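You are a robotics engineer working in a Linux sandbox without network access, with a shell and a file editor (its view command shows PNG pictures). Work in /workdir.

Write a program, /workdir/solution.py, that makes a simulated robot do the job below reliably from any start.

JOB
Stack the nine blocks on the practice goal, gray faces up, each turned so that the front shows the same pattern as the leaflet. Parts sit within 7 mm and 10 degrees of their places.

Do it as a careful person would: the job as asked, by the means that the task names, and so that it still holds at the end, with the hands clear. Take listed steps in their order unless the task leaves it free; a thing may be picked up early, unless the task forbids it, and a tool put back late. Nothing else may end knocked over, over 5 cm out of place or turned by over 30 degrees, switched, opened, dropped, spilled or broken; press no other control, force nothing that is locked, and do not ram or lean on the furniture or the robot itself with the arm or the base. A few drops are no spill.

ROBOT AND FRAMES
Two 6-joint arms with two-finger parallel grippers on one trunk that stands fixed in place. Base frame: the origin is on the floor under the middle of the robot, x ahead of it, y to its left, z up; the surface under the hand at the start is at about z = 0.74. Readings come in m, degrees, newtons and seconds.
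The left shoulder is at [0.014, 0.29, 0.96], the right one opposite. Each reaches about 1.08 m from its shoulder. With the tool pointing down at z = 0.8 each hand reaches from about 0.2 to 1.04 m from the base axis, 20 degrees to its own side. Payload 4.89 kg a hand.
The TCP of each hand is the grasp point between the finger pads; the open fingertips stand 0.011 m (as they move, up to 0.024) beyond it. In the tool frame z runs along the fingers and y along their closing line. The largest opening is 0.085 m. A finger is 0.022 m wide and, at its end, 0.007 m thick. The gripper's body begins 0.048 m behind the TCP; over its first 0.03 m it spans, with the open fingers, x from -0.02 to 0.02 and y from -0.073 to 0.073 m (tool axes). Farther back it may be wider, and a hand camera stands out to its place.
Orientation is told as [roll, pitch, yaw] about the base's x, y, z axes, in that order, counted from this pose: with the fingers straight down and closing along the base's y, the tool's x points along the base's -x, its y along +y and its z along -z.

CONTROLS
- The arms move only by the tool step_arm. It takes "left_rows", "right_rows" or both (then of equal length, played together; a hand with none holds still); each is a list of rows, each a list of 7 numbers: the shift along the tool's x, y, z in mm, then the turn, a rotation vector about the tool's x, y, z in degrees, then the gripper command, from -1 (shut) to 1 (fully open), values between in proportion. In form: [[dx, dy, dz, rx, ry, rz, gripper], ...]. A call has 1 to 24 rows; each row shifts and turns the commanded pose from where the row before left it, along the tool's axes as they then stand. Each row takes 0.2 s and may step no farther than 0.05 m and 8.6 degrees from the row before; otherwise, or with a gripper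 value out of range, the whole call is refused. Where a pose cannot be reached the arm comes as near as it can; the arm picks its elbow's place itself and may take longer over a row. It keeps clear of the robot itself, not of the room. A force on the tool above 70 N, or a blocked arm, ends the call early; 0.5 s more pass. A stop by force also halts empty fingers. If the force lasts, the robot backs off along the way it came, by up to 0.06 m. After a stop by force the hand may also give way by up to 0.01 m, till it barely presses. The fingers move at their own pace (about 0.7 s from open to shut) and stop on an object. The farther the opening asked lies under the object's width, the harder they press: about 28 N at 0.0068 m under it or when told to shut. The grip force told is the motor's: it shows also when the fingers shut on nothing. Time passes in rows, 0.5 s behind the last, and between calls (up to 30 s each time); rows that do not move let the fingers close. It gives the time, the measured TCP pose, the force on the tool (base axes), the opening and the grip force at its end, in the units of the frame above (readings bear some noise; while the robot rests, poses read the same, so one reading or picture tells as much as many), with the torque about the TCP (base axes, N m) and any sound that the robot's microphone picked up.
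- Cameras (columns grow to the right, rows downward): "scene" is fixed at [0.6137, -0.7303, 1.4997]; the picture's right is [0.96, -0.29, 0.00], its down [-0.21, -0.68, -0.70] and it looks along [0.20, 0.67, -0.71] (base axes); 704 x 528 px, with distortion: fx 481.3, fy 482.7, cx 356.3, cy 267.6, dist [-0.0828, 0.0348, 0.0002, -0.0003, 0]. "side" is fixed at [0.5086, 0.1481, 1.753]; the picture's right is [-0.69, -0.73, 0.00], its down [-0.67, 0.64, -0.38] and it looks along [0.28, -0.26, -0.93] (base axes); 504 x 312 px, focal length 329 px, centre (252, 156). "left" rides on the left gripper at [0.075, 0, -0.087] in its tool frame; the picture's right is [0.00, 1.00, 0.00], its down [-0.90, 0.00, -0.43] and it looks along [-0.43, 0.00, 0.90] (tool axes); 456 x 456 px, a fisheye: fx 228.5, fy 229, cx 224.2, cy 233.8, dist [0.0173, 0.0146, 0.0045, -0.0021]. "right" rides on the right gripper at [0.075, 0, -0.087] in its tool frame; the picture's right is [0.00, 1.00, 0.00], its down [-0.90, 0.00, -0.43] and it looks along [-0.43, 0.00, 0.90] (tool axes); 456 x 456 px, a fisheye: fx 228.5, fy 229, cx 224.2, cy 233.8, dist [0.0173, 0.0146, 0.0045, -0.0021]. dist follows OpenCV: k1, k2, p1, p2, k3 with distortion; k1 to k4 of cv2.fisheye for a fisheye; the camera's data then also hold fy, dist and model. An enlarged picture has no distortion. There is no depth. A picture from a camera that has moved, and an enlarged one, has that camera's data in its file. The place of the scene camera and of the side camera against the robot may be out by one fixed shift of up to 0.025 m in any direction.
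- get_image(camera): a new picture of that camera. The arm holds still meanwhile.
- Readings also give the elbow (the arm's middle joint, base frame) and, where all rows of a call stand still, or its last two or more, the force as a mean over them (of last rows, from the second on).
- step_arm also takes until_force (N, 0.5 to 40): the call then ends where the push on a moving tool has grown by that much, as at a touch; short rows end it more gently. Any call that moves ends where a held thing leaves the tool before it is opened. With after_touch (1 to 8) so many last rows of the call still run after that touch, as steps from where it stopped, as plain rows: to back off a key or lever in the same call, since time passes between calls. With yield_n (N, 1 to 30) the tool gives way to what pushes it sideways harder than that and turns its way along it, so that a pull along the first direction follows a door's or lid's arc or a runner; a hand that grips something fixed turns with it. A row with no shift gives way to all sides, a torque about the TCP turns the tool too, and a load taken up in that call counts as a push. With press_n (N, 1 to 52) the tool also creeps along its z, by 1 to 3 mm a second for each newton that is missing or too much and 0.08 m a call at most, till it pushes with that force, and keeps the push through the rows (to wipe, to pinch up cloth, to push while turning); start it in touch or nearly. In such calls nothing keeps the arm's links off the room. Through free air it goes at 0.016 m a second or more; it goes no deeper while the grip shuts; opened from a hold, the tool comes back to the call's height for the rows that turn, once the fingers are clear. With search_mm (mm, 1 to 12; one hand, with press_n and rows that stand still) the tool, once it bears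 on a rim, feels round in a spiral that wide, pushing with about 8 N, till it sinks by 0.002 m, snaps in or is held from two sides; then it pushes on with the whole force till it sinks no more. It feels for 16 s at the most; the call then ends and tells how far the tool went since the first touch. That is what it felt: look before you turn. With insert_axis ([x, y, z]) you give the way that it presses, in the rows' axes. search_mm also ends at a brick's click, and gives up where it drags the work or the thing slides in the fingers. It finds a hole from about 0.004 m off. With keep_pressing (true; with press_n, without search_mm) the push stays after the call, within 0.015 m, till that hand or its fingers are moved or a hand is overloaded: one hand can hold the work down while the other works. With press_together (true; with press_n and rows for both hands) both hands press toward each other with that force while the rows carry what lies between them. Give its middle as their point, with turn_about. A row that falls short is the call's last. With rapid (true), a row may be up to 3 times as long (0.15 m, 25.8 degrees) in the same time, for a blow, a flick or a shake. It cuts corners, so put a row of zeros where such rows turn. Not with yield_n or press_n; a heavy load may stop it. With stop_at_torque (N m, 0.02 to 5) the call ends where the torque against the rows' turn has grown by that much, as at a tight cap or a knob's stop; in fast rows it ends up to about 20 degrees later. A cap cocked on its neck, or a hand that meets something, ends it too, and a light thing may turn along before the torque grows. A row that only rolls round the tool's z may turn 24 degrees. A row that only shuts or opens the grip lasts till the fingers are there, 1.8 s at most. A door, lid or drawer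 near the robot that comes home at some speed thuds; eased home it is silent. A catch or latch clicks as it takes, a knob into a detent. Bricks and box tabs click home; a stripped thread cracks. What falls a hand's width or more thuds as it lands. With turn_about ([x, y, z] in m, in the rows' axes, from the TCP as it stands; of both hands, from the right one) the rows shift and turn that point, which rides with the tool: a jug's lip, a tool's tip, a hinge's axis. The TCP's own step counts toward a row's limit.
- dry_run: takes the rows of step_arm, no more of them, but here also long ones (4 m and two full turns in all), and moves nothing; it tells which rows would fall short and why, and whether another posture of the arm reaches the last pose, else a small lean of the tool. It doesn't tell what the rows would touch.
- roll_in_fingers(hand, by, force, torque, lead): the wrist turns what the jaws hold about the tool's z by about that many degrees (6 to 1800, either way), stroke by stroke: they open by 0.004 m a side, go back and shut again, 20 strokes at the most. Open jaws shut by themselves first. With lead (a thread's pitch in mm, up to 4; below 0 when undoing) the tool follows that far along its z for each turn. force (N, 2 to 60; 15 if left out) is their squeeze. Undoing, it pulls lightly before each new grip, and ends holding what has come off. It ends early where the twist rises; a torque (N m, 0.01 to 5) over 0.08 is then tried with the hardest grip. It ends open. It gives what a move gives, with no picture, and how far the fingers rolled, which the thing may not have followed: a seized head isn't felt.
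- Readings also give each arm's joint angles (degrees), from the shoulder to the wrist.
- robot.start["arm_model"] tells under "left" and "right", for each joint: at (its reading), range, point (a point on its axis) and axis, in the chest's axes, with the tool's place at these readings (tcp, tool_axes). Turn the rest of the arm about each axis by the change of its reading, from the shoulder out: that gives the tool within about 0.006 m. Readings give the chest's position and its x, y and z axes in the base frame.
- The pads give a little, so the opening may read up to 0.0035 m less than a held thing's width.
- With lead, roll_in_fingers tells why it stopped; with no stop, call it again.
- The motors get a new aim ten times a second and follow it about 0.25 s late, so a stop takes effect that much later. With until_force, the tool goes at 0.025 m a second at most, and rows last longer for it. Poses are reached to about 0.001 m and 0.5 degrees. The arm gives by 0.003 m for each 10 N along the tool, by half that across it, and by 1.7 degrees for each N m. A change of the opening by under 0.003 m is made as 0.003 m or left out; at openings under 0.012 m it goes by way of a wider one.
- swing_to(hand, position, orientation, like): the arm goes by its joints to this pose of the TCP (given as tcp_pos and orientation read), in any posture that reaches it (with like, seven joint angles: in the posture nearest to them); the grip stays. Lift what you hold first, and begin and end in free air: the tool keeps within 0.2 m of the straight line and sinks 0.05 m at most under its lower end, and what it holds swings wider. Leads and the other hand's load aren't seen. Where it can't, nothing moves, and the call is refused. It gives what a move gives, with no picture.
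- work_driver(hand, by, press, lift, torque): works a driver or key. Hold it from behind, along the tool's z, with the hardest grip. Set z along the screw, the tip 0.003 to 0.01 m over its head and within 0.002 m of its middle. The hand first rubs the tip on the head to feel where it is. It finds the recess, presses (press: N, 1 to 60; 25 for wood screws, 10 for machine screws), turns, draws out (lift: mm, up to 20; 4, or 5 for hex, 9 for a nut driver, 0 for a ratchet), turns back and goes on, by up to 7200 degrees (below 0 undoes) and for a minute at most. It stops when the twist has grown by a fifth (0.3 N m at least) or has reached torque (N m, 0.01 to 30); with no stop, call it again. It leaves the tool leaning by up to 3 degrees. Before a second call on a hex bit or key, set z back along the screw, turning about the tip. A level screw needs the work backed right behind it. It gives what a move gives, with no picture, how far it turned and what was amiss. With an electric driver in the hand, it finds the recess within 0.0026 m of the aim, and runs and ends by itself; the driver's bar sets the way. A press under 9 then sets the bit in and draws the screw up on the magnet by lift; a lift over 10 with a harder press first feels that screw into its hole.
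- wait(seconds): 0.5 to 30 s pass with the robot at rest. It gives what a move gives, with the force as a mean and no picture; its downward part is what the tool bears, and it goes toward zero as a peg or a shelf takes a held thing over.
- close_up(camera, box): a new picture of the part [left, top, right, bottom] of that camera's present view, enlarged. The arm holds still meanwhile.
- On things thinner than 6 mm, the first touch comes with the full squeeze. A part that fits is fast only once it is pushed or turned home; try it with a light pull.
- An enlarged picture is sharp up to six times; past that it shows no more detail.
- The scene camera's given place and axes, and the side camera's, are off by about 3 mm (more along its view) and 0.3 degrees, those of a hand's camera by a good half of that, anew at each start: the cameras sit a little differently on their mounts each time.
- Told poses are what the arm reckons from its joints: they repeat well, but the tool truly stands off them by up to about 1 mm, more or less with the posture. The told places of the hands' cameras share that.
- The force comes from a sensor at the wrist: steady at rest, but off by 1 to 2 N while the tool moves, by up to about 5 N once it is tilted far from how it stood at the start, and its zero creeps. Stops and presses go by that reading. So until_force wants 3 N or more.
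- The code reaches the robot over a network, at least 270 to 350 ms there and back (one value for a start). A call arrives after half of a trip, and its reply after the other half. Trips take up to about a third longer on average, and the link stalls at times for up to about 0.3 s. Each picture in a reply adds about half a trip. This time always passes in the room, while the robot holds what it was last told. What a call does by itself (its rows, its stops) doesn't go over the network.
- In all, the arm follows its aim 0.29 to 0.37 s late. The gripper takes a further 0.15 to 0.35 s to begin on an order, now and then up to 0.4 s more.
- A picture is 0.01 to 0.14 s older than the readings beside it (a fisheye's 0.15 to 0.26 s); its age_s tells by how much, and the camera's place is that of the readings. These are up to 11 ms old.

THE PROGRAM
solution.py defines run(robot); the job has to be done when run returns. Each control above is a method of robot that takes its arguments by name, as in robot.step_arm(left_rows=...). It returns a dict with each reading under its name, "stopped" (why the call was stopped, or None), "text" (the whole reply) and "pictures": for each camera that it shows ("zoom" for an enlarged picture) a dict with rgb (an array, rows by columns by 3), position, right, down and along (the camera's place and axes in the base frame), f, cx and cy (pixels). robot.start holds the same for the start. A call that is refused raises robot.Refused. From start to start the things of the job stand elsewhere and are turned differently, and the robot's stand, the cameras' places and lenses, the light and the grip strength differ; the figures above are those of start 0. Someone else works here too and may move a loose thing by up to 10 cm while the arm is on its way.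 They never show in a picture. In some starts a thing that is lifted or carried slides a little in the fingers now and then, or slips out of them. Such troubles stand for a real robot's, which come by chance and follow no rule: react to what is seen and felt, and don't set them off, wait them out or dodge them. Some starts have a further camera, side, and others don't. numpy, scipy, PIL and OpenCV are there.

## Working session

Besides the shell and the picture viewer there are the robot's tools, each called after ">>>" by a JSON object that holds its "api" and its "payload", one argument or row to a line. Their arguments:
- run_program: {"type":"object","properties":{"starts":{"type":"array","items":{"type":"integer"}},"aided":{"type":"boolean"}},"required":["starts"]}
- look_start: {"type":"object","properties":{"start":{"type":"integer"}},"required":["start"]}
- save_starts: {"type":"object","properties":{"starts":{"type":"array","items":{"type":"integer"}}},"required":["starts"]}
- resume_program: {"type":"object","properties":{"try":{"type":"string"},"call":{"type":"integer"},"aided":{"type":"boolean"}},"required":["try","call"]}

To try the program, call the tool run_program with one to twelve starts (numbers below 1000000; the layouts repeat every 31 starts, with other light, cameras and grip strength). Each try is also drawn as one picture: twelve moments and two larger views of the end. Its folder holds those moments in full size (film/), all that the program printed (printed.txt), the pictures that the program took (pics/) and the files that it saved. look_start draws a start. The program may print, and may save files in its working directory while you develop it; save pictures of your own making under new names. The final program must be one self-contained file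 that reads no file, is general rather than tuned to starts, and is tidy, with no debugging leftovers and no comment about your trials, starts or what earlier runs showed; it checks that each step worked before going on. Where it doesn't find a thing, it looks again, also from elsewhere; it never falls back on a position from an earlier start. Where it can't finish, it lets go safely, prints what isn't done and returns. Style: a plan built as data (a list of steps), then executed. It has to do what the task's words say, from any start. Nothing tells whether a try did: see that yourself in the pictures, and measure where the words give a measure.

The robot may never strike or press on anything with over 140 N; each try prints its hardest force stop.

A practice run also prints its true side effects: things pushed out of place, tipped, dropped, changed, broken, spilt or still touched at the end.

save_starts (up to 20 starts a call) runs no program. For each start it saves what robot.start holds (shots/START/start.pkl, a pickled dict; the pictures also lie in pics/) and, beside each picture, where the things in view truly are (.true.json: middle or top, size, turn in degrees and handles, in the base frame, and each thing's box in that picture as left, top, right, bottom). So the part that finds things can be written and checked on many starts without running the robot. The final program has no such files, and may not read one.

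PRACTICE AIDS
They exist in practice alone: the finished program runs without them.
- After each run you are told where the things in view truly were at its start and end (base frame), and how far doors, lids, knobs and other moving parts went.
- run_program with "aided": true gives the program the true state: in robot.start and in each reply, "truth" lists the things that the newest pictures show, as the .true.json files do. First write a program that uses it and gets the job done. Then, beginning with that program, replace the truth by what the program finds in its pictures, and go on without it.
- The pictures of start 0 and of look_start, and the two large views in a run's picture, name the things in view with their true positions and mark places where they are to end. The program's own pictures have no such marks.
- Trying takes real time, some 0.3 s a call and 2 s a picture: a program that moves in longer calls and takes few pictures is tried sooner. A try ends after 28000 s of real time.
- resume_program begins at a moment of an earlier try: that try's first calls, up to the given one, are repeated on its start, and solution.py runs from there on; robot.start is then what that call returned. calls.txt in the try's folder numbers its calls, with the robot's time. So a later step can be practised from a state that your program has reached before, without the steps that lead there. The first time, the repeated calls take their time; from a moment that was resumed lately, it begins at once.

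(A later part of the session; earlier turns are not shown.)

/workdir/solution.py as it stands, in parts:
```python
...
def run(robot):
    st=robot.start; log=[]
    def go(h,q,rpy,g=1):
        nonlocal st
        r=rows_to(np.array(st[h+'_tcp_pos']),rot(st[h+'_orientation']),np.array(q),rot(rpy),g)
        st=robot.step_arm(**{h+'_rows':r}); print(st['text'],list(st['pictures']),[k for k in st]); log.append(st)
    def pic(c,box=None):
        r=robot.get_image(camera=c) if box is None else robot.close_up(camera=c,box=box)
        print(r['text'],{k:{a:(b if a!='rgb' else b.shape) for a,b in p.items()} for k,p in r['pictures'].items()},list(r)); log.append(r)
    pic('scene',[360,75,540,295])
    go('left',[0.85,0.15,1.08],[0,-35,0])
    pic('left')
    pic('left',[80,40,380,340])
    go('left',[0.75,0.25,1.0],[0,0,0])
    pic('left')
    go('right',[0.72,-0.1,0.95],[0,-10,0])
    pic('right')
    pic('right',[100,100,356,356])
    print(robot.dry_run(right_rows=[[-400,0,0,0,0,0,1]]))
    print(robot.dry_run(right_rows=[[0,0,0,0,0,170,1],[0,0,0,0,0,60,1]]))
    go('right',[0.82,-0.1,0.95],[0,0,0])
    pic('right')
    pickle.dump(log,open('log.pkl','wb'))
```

>>> {"api": "run_program", "payload": {
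  "starts": [0],
  "aided": true
}}

```text
start 0: the program ran to its end; ended at 13 s after 13 calls; force stops 0; side effects: none; picture: runs/003_start0/film.png
truly, at the start (base frame, m): black practice block middle [0.891, 0.296, 0.765], turned -103.0 degrees; black practice block middle [0.694, -0.209, 0.765], turned 36.0 degrees; black practice block middle [0.754, -0.425, 0.765], turned -49.0 degrees; black practice block middle [0.864, 0.094, 0.765], turned 170.0 degrees; pink practice block middle [0.87, 0.175, 0.765], turned 152.0 degrees; pink practice block middle [0.703, 0.124, 0.765], turned 28.0 degrees; pink practice block middle [0.972, -0.337, 0.765], turned -14.0 degrees; pink practice block middle [0.709, 0.215, 0.765], turned -132.0 degrees; black practice block middle [0.884, -0.354, 0.765], turned -13.0 degrees
truly, at the end (base frame, m): black practice block middle [0.891, 0.296, 0.765], turned -103.0 degrees; black practice block middle [0.694, -0.209, 0.765], turned 36.0 degrees; black practice block middle [0.754, -0.425, 0.765], turned -49.0 degrees; black practice block middle [0.864, 0.094, 0.765], turned 170.0 degrees; pink practice block middle [0.87, 0.175, 0.765], turned 152.0 degrees; pink practice block middle [0.703, 0.124, 0.765], turned 28.0 degrees; pink practice block middle [0.972, -0.337, 0.765], turned -14.0 degrees; pink practice block middle [0.709, 0.215, 0.765], turned -132.0 degrees; black practice block middle [0.884, -0.354, 0.765], turned -13.0 degrees; leaflet middle [1.08, 0.091, 0.873], turned -85.0 degrees
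.791]}, {'name': 'pink practice block', 'centre': [0.87, 0.175, 0.765], 'size': [0.051, 0.051, 0.051], 'yaw': 152.0, 'tilt': 0, 'foot_top_z': [0.74, 0.791]}, {'name': 'pink practice block', 'centre': [0.703, 0.124, 0.765], 'size': [0.051, 0.051, 0.051], 'yaw': 28.0, 'tilt': 0, 'foot_top_z': [0.74, 0.791]}, {'name': 'pink practice block', 'centre': [0.972, -0.337, 0.765], 'size': [0.051, 0.051, 0.051], 'yaw': -14.0, 'tilt': 0, 'foot_top_z': [0.74, 0.791]}, {'name': 'pink practice block', 'centre': [0.709, 0.215, 0.765], 'size': [0.051, 0.051, 0.051], 'yaw': -132.0, 'tilt': 0, 'foot_top_z': [0.74, 0.791]}, {'name': 'black practice block', 'centre': [0.884, -0.354, 0.765], 'size': [0.051, 0.051, 0.051], 'yaw': -13.0, 'tilt': 0, 'foot_top_z': [0.74, 0.791]}, {'name': 'leaflet', 'centre': [1.08, 0.091, 0.873], 'size': [0.42, 0.193, 0.265], 'yaw': -85.0, 'tilt': 0, 'foot_top_z': [0.74, 1.005]}], 'pictures': {}}
time_s: 12.4
left_tcp_pos: [0.7505, 0.2497, 1.0001]
left_orientation: [0.1, -0.3, 0.0]
left_wrist_force: [0.3, -1.4, -0.7]
left_torque: [0.19, 0.03, 0.0]
left_width: 0.0853
left_finger_force: 0.0
left_joint angles: [3.0, 30.3, 0.0, 72.2, 102.8, 90.1, 3.0]
left_elbow: [0.2741, 0.4019, 1.3271]
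right_tcp_pos: [0.8199, -0.0993, 0.9504]
right_orientation: [0.2, 0.0, 0.1]
right_wrist_force: [0.0, -0.3, 0.0]
right_torque: [0.03, 0.0, -0.01]
right_width: 0.0853
right_finger_force: 0.1
right_joint angles: [13.5, 49.6, 0.0, 46.7, 96.4, 89.8, 13.3]
right_elbow: [0.373, -0.338, 1.235]
right joints allow a turn about the tool's z of: [160.0, -180.0]
chest position: [0.0001, 0.0, 0.96]
chest axes: [[1.0, 0.0, 0.0], [0.0, 1.0, 0.0], [0.0, 0.0, 1.0]] [] ['stopped', 'text', 'time_s', 'left_tcp_pos', 'left_orientation', 'left_wrist_force', 'left_torque', 'left_width', 'left_finger_force', 'left_joint angles', 'left_elbow', 'right_tcp_pos', 'right_orientation', 'right_wrist_force', 'right_torque', 'right_width', 'right_finger_force', 'right_joint angles', 'right_elbow', "right joints allow a turn about the tool's z of", 'chest position', 'chest axes', 'truth', 'pictures']
taken {'right': {'position': array([ 0.7451, -0.1003,  1.0366]), 'right': array([-0.0032,  1.    ,  0.0029]), 'down': array([0.9017, 0.0016, 0.4323]), 'along': array([ 0.4323,  0.004 , -0.9017]), 'f': 228.5, 'cx': 224.2, 'cy': 233.8, 'fy': 229.0, 'dist': array([ 0.0173,  0.0146,  0.0045, -0.0021]), 'model': 'fisheye', 'age_s': 0.173, 'rgb': (456, 456, 3)}} ['stopped', 'text', 'taken', 'truth', 'pictures']
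```

```bash
cd /workdir; ls -R runs/003_start0 | head -70; cat runs/003_start0/calls.txt | cut -c1-200; grep -v "^left_\|^right_\|^chest\|^time" runs/003_start0/printed.txt | cut -c1-700
```

```text
runs/003_start0:
calls.txt
film
film.png
log.pkl
pics
printed.txt
solution.py

runs/003_start0/film:
00_0s.png
01_0s.png
02_6s.png
03_6s.png
04_6s.png
05_6s.png
06_12s.png
07_12s.png
08_12s.png
09_12s.png
10_13s.png
11_13s.png

runs/003_start0/pics:
000_left.json
000_left.png
000_right.json
000_right.png
000_scene.json
000_scene.png
000_side.json
000_side.png
001_zoom.json
001_zoom.png
003_left.json
003_left.png
004_zoom.json
004_zoom.png
007_left.json
007_left.png
009_right.json
009_right.png
010_zoom.json
010_zoom.png
015_right.json
015_right.png
1 0.2 s close_up
2 3.2 s step_arm
3 3.5 s get_image
4 4.0 s close_up
5 6.2 s step_arm
6 6.5 s get_image
7 9.2 s step_arm
8 9.5 s get_image
9 10.0 s close_up
10 10.5 s dry_run
11 10.8 s dry_run
12 12.4 s step_arm
13 12.8 s get_image
2.34 times; it has an f, cx and cy of its own {'zoom': {'position': array([ 0.6137, -0.7303,  1.4997]), 'right': array([ 0.9576, -0.2881,  0.    ]), 'down': array([-0.2052, -0.6821, -0.7019]), 'along': array([ 0.2022,  0.6722, -0.7123]), 'f': 1126.2, 'cx': 127.5, 'cy': 460.0, 'age_s': 0.096, 'rgb': (525, 704, 3)}} ['stopped', 'text', '2.34 times; it has an f, cx and cy of its own', 'truth', 'pictures']
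left joints allow a turn about the tool's z of: [180.0, -160.0]
taken {'left': {'position': array([0.7378, 0.1505, 1.1076]), 'right': array([-0.0024,  1.    , -0.0024]), 'down': array([0.4914, 0.0033, 0.8709]), 'along': array([ 0.8709,  0.0009, -0.4914]), 'f': 228.5, 'cx': 224.2, 'cy': 233.8, 'fy': 229.0, 'dist': array([ 0.0173,  0.0146,  0.0045, -0.0021]), 'model': 'fisheye', 'age_s': 0.19, 'rgb': (456, 456, 3)}} ['stopped', 'text', 'taken', 'truth', 'pictures']
0.97 times; it has an f, cx and cy of its own {'zoom': {'position': array([0.7378, 0.1503, 1.1076]), 'right': array([-0.0022,  1.    , -0.0024]), 'down': array([0.4911, 0.0032, 0.871 ]), 'along': array([ 8.710e-01,  8.000e-04, -4.911e-01]), 'f': 222.1, 'cx': 215.3, 'cy': 311.5, 'age_s': 0.19, 'rgb': (456, 456, 3)}} ['stopped', 'text', '0.97 times; it has an f, cx and cy of its own', 'truth', 'pictures']
left joints allow a turn about the tool's z of: [170.0, -170.0]
taken {'left': {'position': array([0.6747, 0.2508, 1.086 ]), 'right': array([-1.1e-03,  1.0e+00, -2.0e-04]), 'down': array([0.9004, 0.0011, 0.4351]), 'along': array([ 4.351e-01,  3.000e-04, -9.004e-01]), 'f': 228.5, 'cx': 224.2, 'cy': 233.8, 'fy': 229.0, 'dist': array([ 0.0173,  0.0146,  0.0045, -0.0021]), 'model': 'fisheye', 'age_s': 0.195, 'rgb': (456, 456, 3)}} ['stopped', 'text', 'taken', 'truth', 'pictures']
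right joints allow a turn about the tool's z of: [160.0, -190.0]
taken {'right': {'position': array([ 0.6308, -0.0995,  1.0223]), 'right': array([0.0041, 1.    , 0.    ]), 'down': array([ 0.8157, -0.0034,  0.5785]), 'along': array([ 0.5785, -0.0023, -0.8157]), 'f': 228.5, 'cx': 224.2, 'cy': 233.8, 'fy': 229.0, 'dist': array([ 0.0173,  0.0146,  0.0045, -0.0021]), 'model': 'fisheye', 'age_s': 0.164, 'rgb': (456, 456, 3)}} ['stopped', 'text', 'taken', 'truth', 'pictures']
1.41 times; it has an f, cx and cy of its own {'zoom': {'position': array([ 0.6307, -0.0995,  1.0221]), 'right': array([4.e-03, 1.e+00, 1.e-04]), 'down': array([ 0.8158, -0.0034,  0.5784]), 'along': array([ 0.5784, -0.0022, -0.8158]), 'f': 322.9, 'cx': 219.3, 'cy': 240.5, 'age_s': 0.188, 'rgb': (456, 456, 3)}} ['stopped', 'text', '1.41 times; it has an f, cx and cy of its own', 'truth', 'pictures']
{'stopped': None, 'text': 'right hand would fall short: row 1 (row 1: joint 3 at its end (1 is at the shoulder); short by 0.186 m and 0.0 degrees; no clear posture reaches the last pose from here)', 'right hand would fall short': 'row 1 (row 1: joint 3 at its end (1 is at the shoulder); short by 0.186 m and 0.0 degrees; no clear posture reaches the last pose from here)', 'truth': [{'name': 'black practice block', 'centre': [0.891, 0.296, 0.765], 'size': [0.051, 0.051, 0.051], 'yaw': -103.0, 'tilt': 0, 'foot_top_z': [0.74, 0.791]}, {'name': 'black practice block', 'centre': [0.694, -0.209, 0.765], 'size': [0.051, 0.051, 0.051], 'yaw': 36.0, 'tilt': 0, 'foot_top_z': [0.74, 0.791]}, {'name': 'b
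{'stopped': None, 'text': 'right hand would fall short: row 1, 2 (row 1: joint 6 at its end (1 is at the shoulder); short by 0.002 m and 10.0 degrees; another posture of the arm reaches the last pose)', 'right hand would fall short': 'row 1, 2 (row 1: joint 6 at its end (1 is at the shoulder); short by 0.002 m and 10.0 degrees; another posture of the arm reaches the last pose)', 'truth': [{'name': 'black practice block', 'centre': [0.891, 0.296, 0.765], 'size': [0.051, 0.051, 0.051], 'yaw': -103.0, 'tilt': 0, 'foot_top_z': [0.74, 0.791]}, {'name': 'black practice block', 'centre': [0.694, -0.209, 0.765], 'size': [0.051, 0.051, 0.051], 'yaw': 36.0, 'tilt': 0, 'foot_top_z': [0.74, 0.791]}, {'n
right joints allow a turn about the tool's z of: [160.0, -180.0]
taken {'right': {'position': array([ 0.7451, -0.1003,  1.0366]), 'right': array([-0.0032,  1.    ,  0.0029]), 'down': array([0.9017, 0.0016, 0.4323]), 'along': array([ 0.4323,  0.004 , -0.9017]), 'f': 228.5, 'cx': 224.2, 'cy': 233.8, 'fy': 229.0, 'dist': array([ 0.0173,  0.0146,  0.0045, -0.0021]), 'model': 'fisheye', 'age_s': 0.173, 'rgb': (456, 456, 3)}} ['stopped', 'text', 'taken', 'truth', 'pictures']
```

View /workdir/runs/003_start0/film.png

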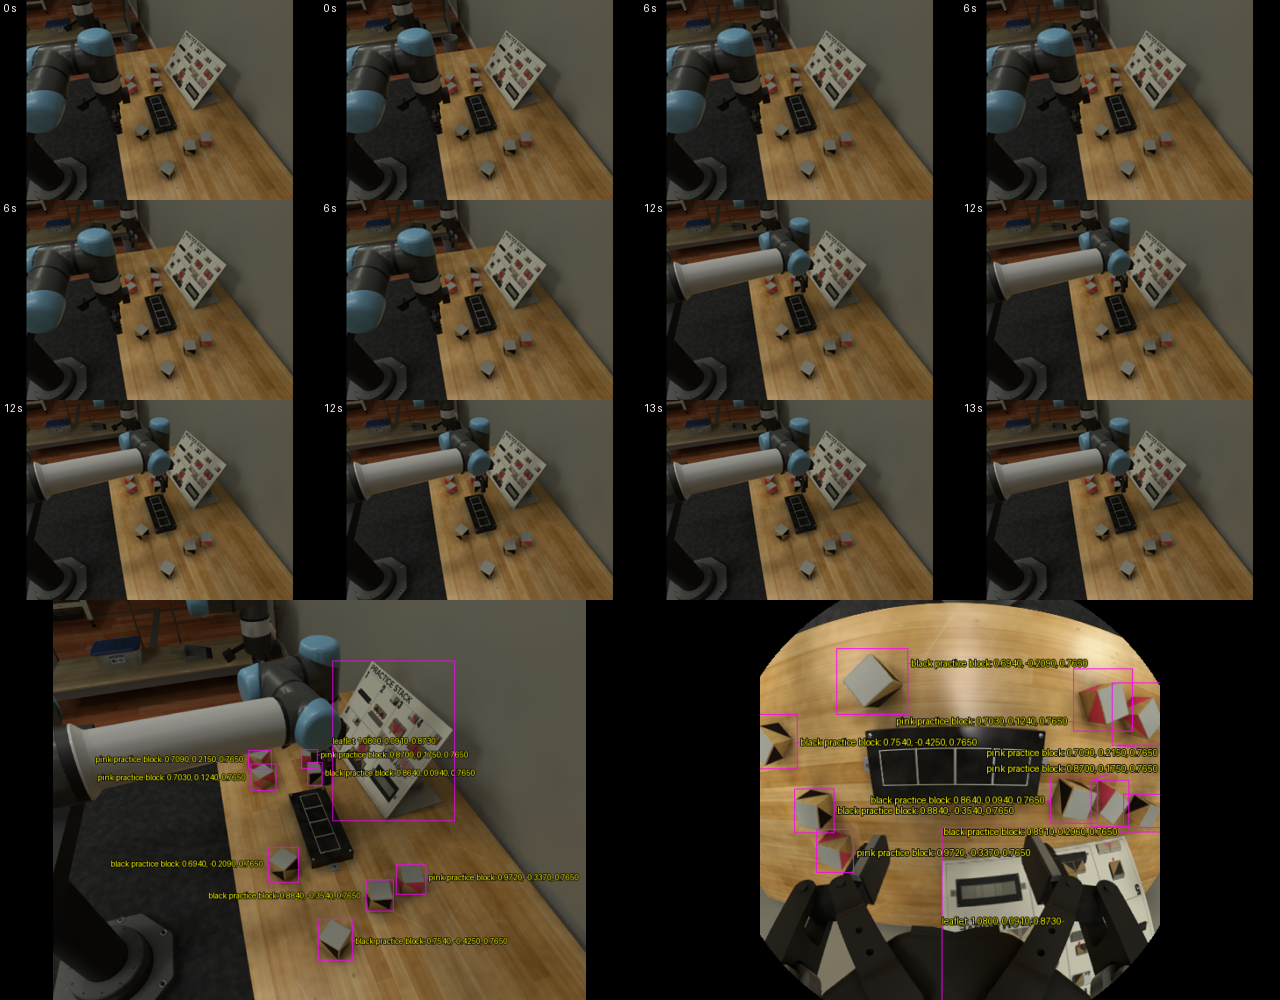

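```bash
cd /workdir; python3 -c "
import cv2, numpy as np
P='runs/003_start0/pics/'
ims=[cv2.imread(P+n+'.png')[::-1,::-1] for n in ['003_left','004_zoom','007_left','009_right','010_zoom','015_right']]
cv2.imwrite('v/a.png',np.vstack([np.hstack(ims[:3]),np.hstack(ims[3:])]))
"
```

```text
(no output)
```

View /workdir/v/a.png

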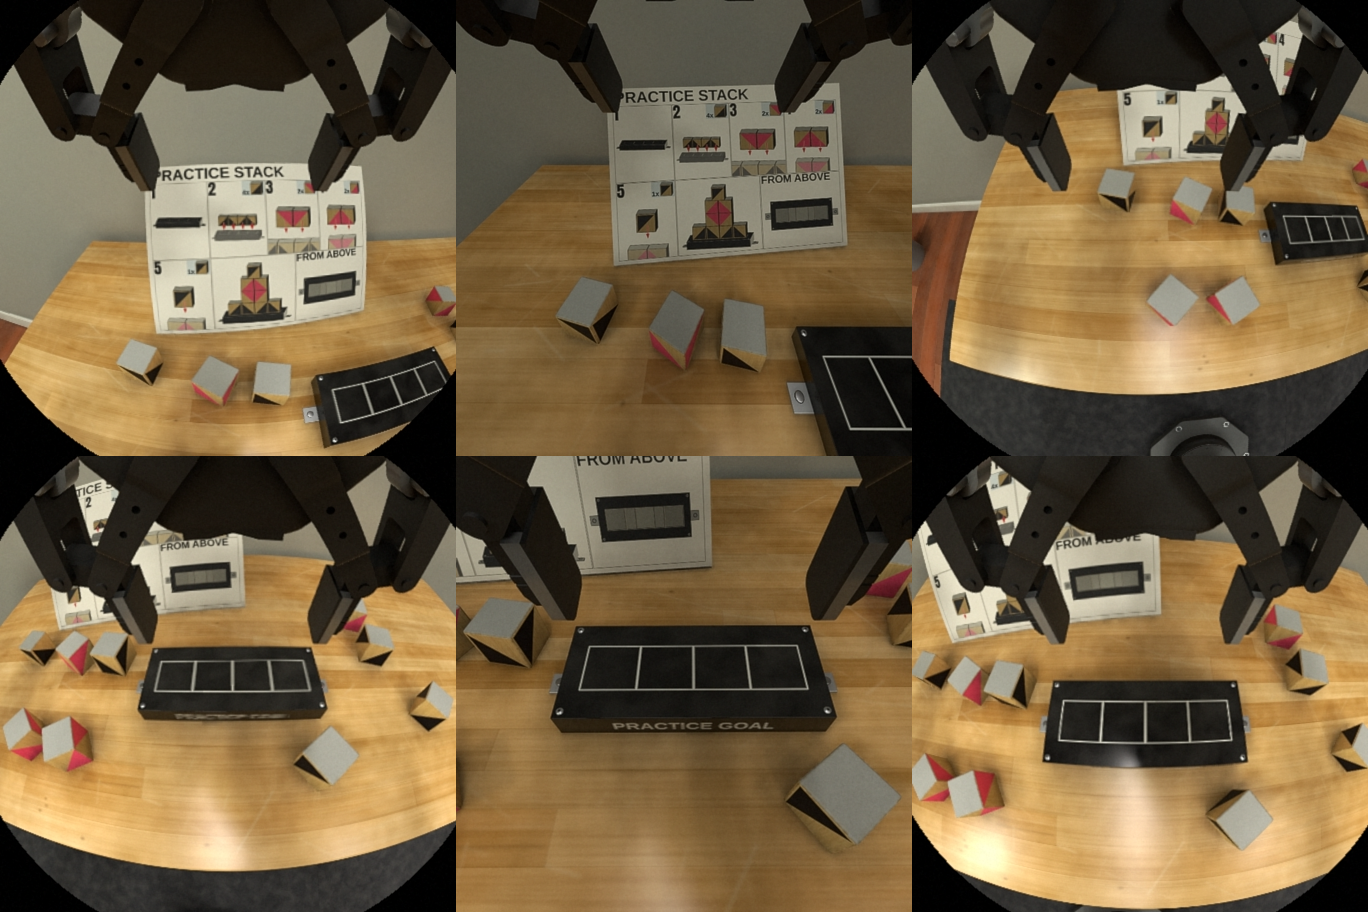

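View /workdir/runs/003_start0/pics/001_zoom.png

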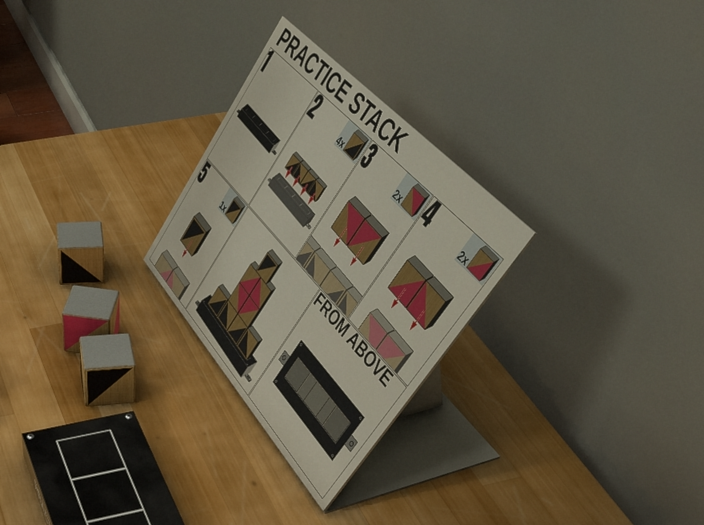

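```bash
cd /workdir; python3 - <<'EOF'
s=open('solution.py').read()
i=s.index("    pic('scene',[360")
s=s[:i]+'''    go('left',[0.85,0.15,1.08],[0,-35,0])
    pic('left',[456-295,456-330,456-215,456-250])
    pic('left',[456-270,456-258,456-195,456-183])
    pic('left',[456-370,456-270,456-265,456-170])
    pic('left',[456-225,456-335,456-145,456-255])
    pic('left',[456-370,456-325,456-290,456-245])
    go('left',[0.72,0.17,0.9],[0,-15,0]); pic('left')
    go('left',[0.80,0.17,0.93],[0,0,0]); pic('left')
    go('left',[0.78,0.17,0.93],[0,0,90]); pic('left')
    go('left',[0.78,0.17,0.93],[0,0,0])
    go('left',[0.78,0.17,0.93],[0,0,-90]); pic('left')
    go('left',[0.74,0.17,0.93],[0,0,-150]); pic('left')
    go('left',[0.6,0.35,1.0],[0,0,0])
    go('right',[0.80,-0.1,0.88],[0,0,0]); pic('right')
    go('right',[0.80,-0.2,0.92],[0,0,60]); pic('right')
    go('right',[0.80,-0.35,0.92],[0,0,0]); pic('right')
    go('right',[0.754,-0.425,0.86],[0,0,41]); pic('right')
    go('right',[0.754,-0.425,0.772],[0,0,41]); pic('right')
    go('right',[0.754,-0.425,0.772],[0,0,41],-1); pic('right')
    go('right',[0.754,-0.425,0.872],[0,0,41],-1); pic('right')
    go('right',[0.80,-0.1,0.86],[0,0,0],-1); pic('right'); pic('scene',[260,180,460,380])
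    go('right',[0.754,-0.425,0.872],[0,0,41],-1)
    go('right',[0.754,-0.425,0.773],[0,0,41],-1)
    go('right',[0.754,-0.425,0.773],[0,0,41],0.5); pic('right')
    go('right',[0.754,-0.425,0.872],[0,0,41],0.5); pic('right')
    pickle.dump(log,open('log.pkl','wb'))
'''
s=s.replace("print(st['text'],list(st['pictures']),[k for k in st])","print(st['stopped'],st[h+'_tcp_pos'],st[h+'_orientation'],st[h+'_width'],st[h+'_finger_force'],st[h+'_wrist_force'])")
s=s.replace("print(r['text'],{k:{a:(b if a!='rgb' else b.shape) for a,b in p.items()} for k,p in r['pictures'].items()},list(r)); ","")
open('solution.py','w').write(s)
EOF
```

```text
(no output)
```

>>> {"api": "run_program", "payload": {
  "starts": [0],
  "aided": true
}}

```text
start 0: the program ran to its end; ended at 60 s after 41 calls; force stops 0; side effects: none; picture: runs/004_start0/film.png
truly, at the start (base frame, m): black practice block middle [0.891, 0.296, 0.765], turned -103.0 degrees; black practice block middle [0.694, -0.209, 0.765], turned 36.0 degrees; black practice block middle [0.754, -0.425, 0.765], turned -49.0 degrees; black practice block middle [0.864, 0.094, 0.765], turned 170.0 degrees; pink practice block middle [0.87, 0.175, 0.765], turned 152.0 degrees; pink practice block middle [0.703, 0.124, 0.765], turned 28.0 degrees; pink practice block middle [0.972, -0.337, 0.765], turned -14.0 degrees; pink practice block middle [0.709, 0.215, 0.765], turned -132.0 degrees; black practice block middle [0.884, -0.354, 0.765], turned -13.0 degrees
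truly, at the end (base frame, m): black practice block middle [0.891, 0.296, 0.765], turned -103.0 degrees; black practice block middle [0.694, -0.209, 0.765], turned 36.0 degrees; black practice block middle [0.755, -0.425, 0.765], turned -49.0 degrees; black practice block middle [0.864, 0.094, 0.765], turned 170.0 degrees; pink practice block middle [0.87, 0.175, 0.765], turned 152.0 degrees; pink practice block middle [0.703, 0.124, 0.765], turned 28.0 degrees; pink practice block middle [0.972, -0.337, 0.765], turned -14.0 degrees; pink practice block middle [0.709, 0.215, 0.765], turned -132.0 degrees; black practice block middle [0.884, -0.354, 0.765], turned -13.0 degrees
None [0.85, 0.15, 1.0801] [0.2, -34.8, 0.0] 0.0853 0.0 [-4.3, -2.8, -0.7]
None [0.7205, 0.1694, 0.8998] [-0.2, -15.4, 0.0] 0.0853 0.0 [-1.3, -1.3, -0.4]
None [0.8003, 0.1697, 0.9293] [0.1, 0.2, 0.0] 0.0853 0.1 [-0.7, -0.2, -0.3]
None [0.7799, 0.1708, 0.9307] [0.1, 0.0, 89.9] 0.0853 0.0 [0.8, -0.7, -0.2]
None [0.7796, 0.1696, 0.93] [-0.1, -0.1, -0.2] 0.0853 0.0 [0.0, 0.2, 0.6]
None [0.7799, 0.1695, 0.9295] [0.1, -0.2, -89.8] 0.0853 0.1 [0.6, -0.2, -0.7]
None [0.7403, 0.1697, 0.9298] [-0.1, 0.0, -149.7] 0.0853 0.1 [0.0, -0.6, -0.9]
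None [0.6002, 0.3502, 1.001] [0.0, -0.1, -0.2] 0.0853 0.1 [0.0, -1.0, -0.3]
None [0.8006, -0.1004, 0.8797] [-0.1, 0.2, 0.0] 0.0853 0.0 [-0.4, 0.3, -0.2]
None [0.8001, -0.2002, 0.9201] [0.1, -0.3, 59.9] 0.0853 0.0 [0.2, 0.1, -0.2]
None [0.7994, -0.3495, 0.9198] [0.0, -0.1, 0.3] 0.0853 0.0 [0.1, 0.5, 0.0]
None [0.7541, -0.4251, 0.8607] [-0.1, 0.0, 40.9] 0.0853 0.1 [-0.1, 0.0, 0.5]
None [0.7538, -0.4259, 0.772] [-0.1, 0.1, 40.9] 0.0853 0.1 [0.4, -0.5, 0.9]
None [0.7538, -0.4249, 0.7724] [-0.2, 0.1, 40.9] 0.0508 26.3 [-1.5, 0.1, 3.1]
None [0.7542, -0.4247, 0.8713] [0.1, 0.2, 40.8] 0.0508 27.1 [0.1, -0.2, -0.8]
None [0.7986, -0.1, 0.8616] [0.2, 0.1, 0.3] 0.0508 27.8 [0.1, -0.9, -0.8]
None [0.7531, -0.4251, 0.8719] [0.1, 0.0, 40.9] 0.0508 27.4 [0.1, -0.3, -1.0]
None [0.7544, -0.4254, 0.7728] [-0.3, -0.2, 40.9] 0.0508 27.6 [0.3, 0.3, -0.5]
None [0.7549, -0.4244, 0.7729] [0.2, 0.1, 41.4] 0.064 0.0 [-0.4, 0.0, 0.4]
None [0.7529, -0.4249, 0.8718] [0.0, 0.0, 40.9] 0.064 0.1 [0.2, -0.5, 0.1]
```

```bash
cd /workdir; cat > mont.py <<'EOF'
import cv2, numpy as np, sys, glob
def mont(ims,n=3,out='v/a.png'):
    h=max(i.shape[0] for i in ims); w=max(i.shape[1] for i in ims)
    ims=[cv2.copyMakeBorder(np.ascontiguousarray(i),0,h-i.shape[0],0,w-i.shape[1],0) for i in ims]
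    while len(ims)%n: ims.append(np.zeros_like(ims[0]))
    cv2.imwrite(out,np.vstack([np.hstack(ims[i:i+n]) for i in range(0,len(ims),n)]))
EOF
python3 -c "
from mont import *
fs=sorted(f for f in glob.glob('runs/004_start0/pics/*.png') if '/000_' not in f); print(fs)
ims=[cv2.resize(cv2.imread(f),(456,456))[::-1,::-1] for f in fs]
mont(ims[:6],3,'v/a.png');mont(ims[6:12],3,'v/b.png');mont(ims[12:21],3,'v/c.png')
"
```

```text
['runs/004_start0/pics/002_zoom.png', 'runs/004_start0/pics/003_zoom.png', 'runs/004_start0/pics/004_zoom.png', 'runs/004_start0/pics/005_zoom.png', 'runs/004_start0/pics/006_zoom.png', 'runs/004_start0/pics/009_left.png', 'runs/004_start0/pics/011_left.png', 'runs/004_start0/pics/014_left.png', 'runs/004_start0/pics/018_left.png', 'runs/004_start0/pics/020_left.png', 'runs/004_start0/pics/024_right.png', 'runs/004_start0/pics/027_right.png', 'runs/004_start0/pics/029_right.png', 'runs/004_start0/pics/032_right.png', 'runs/004_start0/pics/034_right.png', 'runs/004_start0/pics/036_right.png', 'runs/004_start0/pics/039_right.png', 'runs/004_start0/pics/041_right.png', 'runs/004_start0/pics/042_zoom.png', 'runs/004_start0/pics/047_right.png', 'runs/004_start0/pics/050_right.png']
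```

View /workdir/v/a.png

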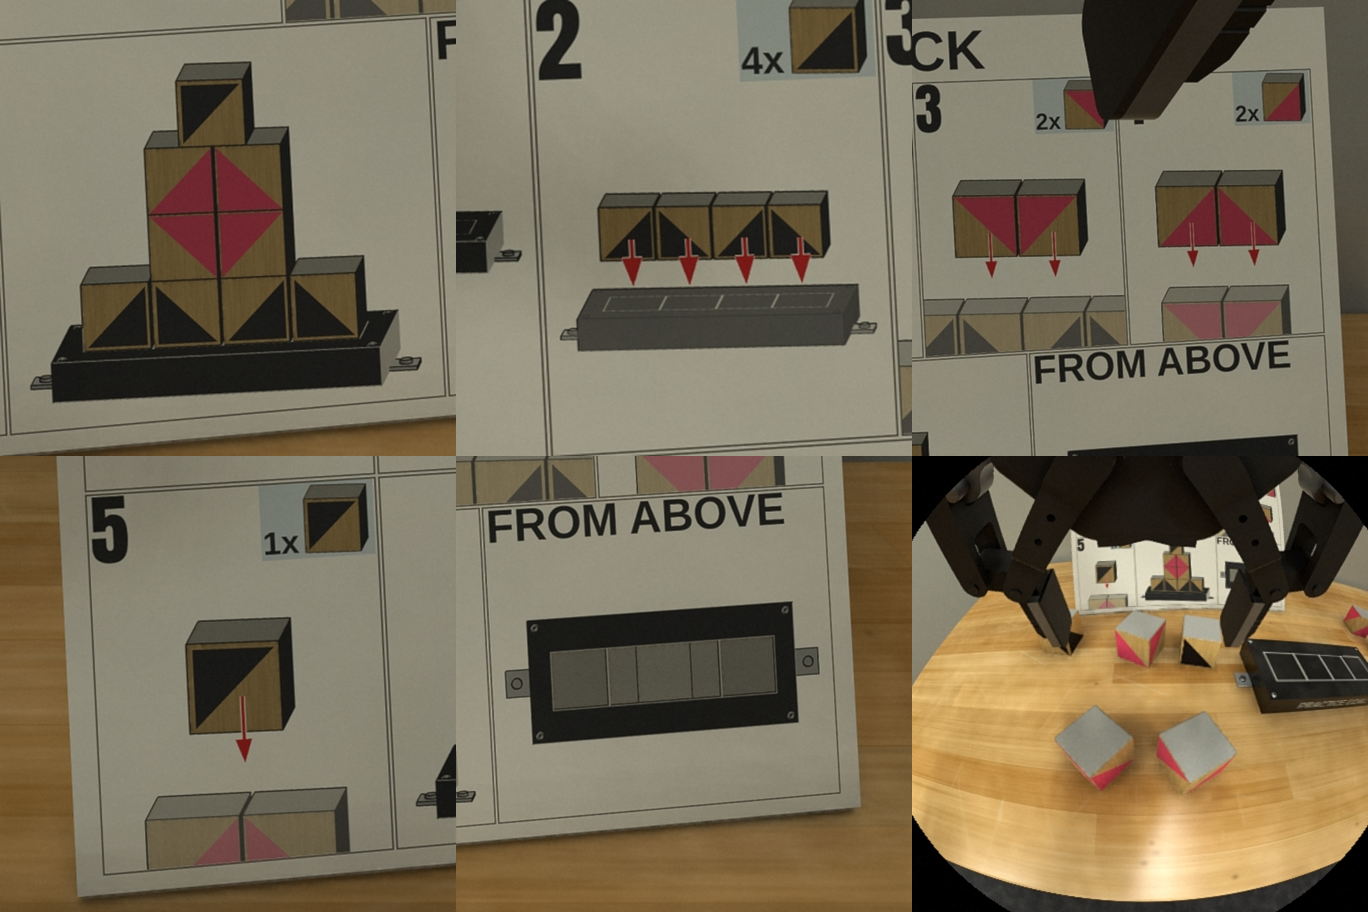

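View /workdir/v/b.png

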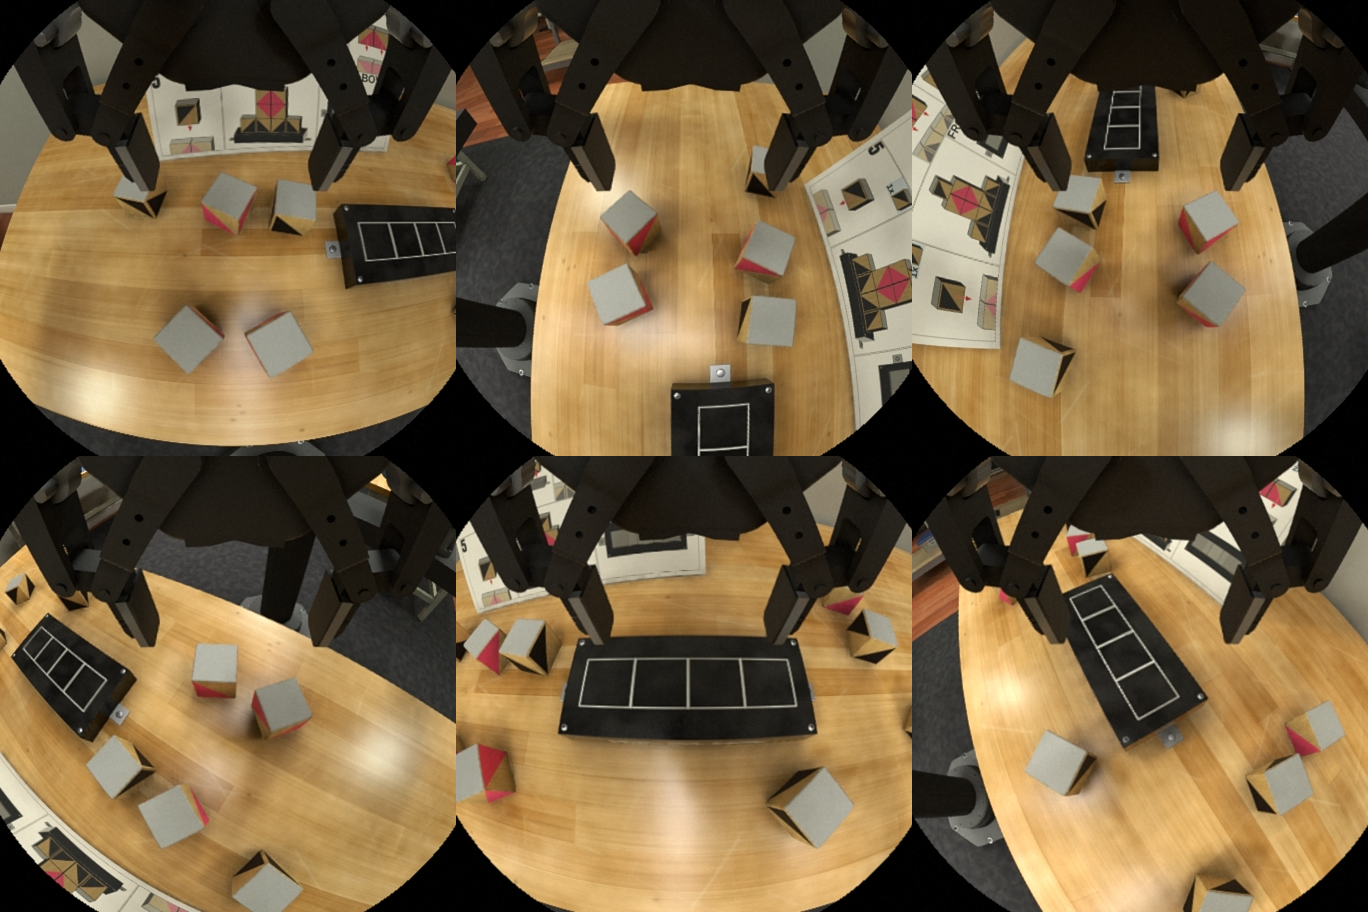

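View /workdir/v/c.png

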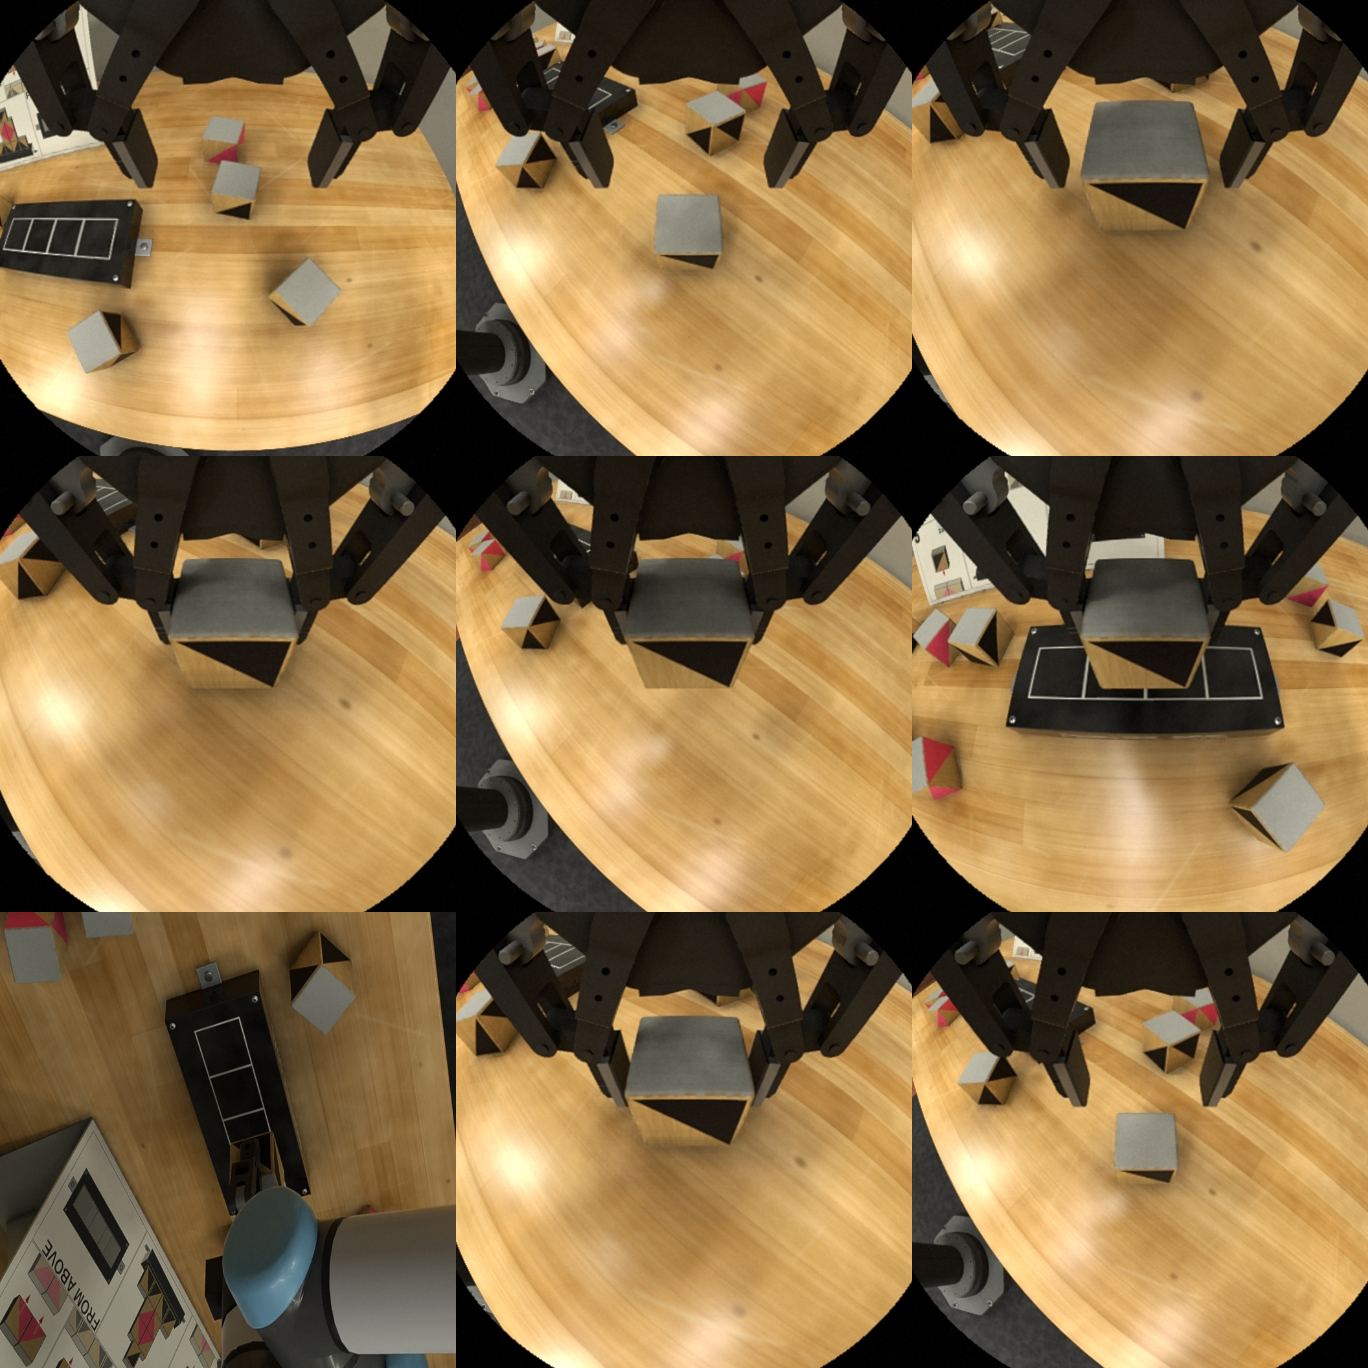

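```bash
cd /workdir; cat > cam.py <<'EOF'
import numpy as np, cv2, pickle, json
def project(p,P):
    d=np.asarray(P,float)-p['position']
    x,y,z=d@p['right'],d@p['down'],d@p['along']
    k=p.get('dist')
    if p.get('model')=='fisheye':
        r=np.hypot(x,y)+1e-12; t=np.arctan2(r,z); t2=t*t
        s=t*(1+t2*(k[0]+t2*(k[1]+t2*(k[2]+t2*k[3]))))/r
        u,v=x*s,y*s
    else:
        u,v=x/z,y/z
        if k is not None:
            r2=u*u+v*v; s=1+r2*(k[0]+r2*(k[1]+r2*k[4]))
            u,v=u*s+2*k[2]*u*v+k[3]*(r2+2*u*u),v*s+k[2]*(r2+2*v*v)+2*k[3]*u*v
    return np.stack([p['f']*u+p['cx'],p.get('fy',p['f'])*v+p['cy']],-1)
def samp(p,P):
    uv=project(p,P).astype(np.float32)
    return cv2.remap(p['rgb'],uv[...,0],uv[...,1],cv2.INTER_LINEAR)
def truth(s):
    d=pickle.load(open(f'shots/{s}/start.pkl','rb')); th={}
    for c in d['pictures']:
        for t in json.load(open(f'shots/{s}/pics/000_{c}.true.json'))['things']:
            th[(t['name'],tuple(t['centre']))]=t
    return d,list(th.values())
def topdown(p,z,x0,x1,y0,y1,res):
    X,Y=np.meshgrid(np.arange(x1,x0,-res),np.arange(y1,y0,-res),indexing='ij')
    return samp(p,np.stack([X,Y,X*0+z],-1))
EOF
python3 - <<'EOF'
from cam import *
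from mont import *
A=0.0508
acc={}
for s in range(31):
    d,th=truth(s)
    for t in th:
        if 'block' not in t['name']: continue
        c=np.array(t['centre'])+[0,0,0.0004]
        for k in range(4):
            a=np.radians(t['yaw']+90*k); n=np.array([np.cos(a),np.sin(a),0]); r=np.array([-np.sin(a),np.cos(a),0])
            g=np.linspace(-.6,.6,30)*A
            P=c+n*A/2+g[None,:,None]*r-g[:,None,None]*np.array([0,0,1])
            for h in ['left','right']:
                p=d['pictures'][h]; v=p['position']-c-n*A/2; L=np.linalg.norm(v)
                if v@n/L>0.4 and L<0.55: acc.setdefault((t['name'][0],k),[]).append(samp(p,P))
rows=[]
for k in sorted(acc):
    L=acc[k]; print(k,len(L)); L=[np.median(L,0).astype(np.uint8)]+L[:79]; L+= [L[0]*0]*(80-len(L))
    rows+= [np.hstack(L[:40]),np.hstack(L[40:]),np.full((6,1200,3),255,np.uint8)]
cv2.imwrite('v/a.png',np.vstack(rows)[:,:,::-1])
ims=[]
for s in range(31):
    d,th=truth(s); best=None
    for c in ['scene']:
        p=d['pictures'][c]; im=p['rgb'].astype(int)
        hsv=cv2.cvtColor(p['rgb'],cv2.COLOR_RGB2HSV)
        Y,U=np.meshgrid(np.arange(0.65,-0.25,-0.002),np.arange(0.3,-0.05,-0.002))
        P=np.stack([1.0+U*0.45,Y,0.74+U*0.89],-1)
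        ims.append(cv2.convertScaleAbs(samp(p,P),alpha=1.5)[:,:,::-1])
mont(ims,4,'v/b.png')
EOF
```

```text
('b', 0) 28
('b', 1) 25
('b', 2) 39
('b', 3) 20
('p', 0) 29
('p', 1) 23
('p', 2) 18
('p', 3) 29
```

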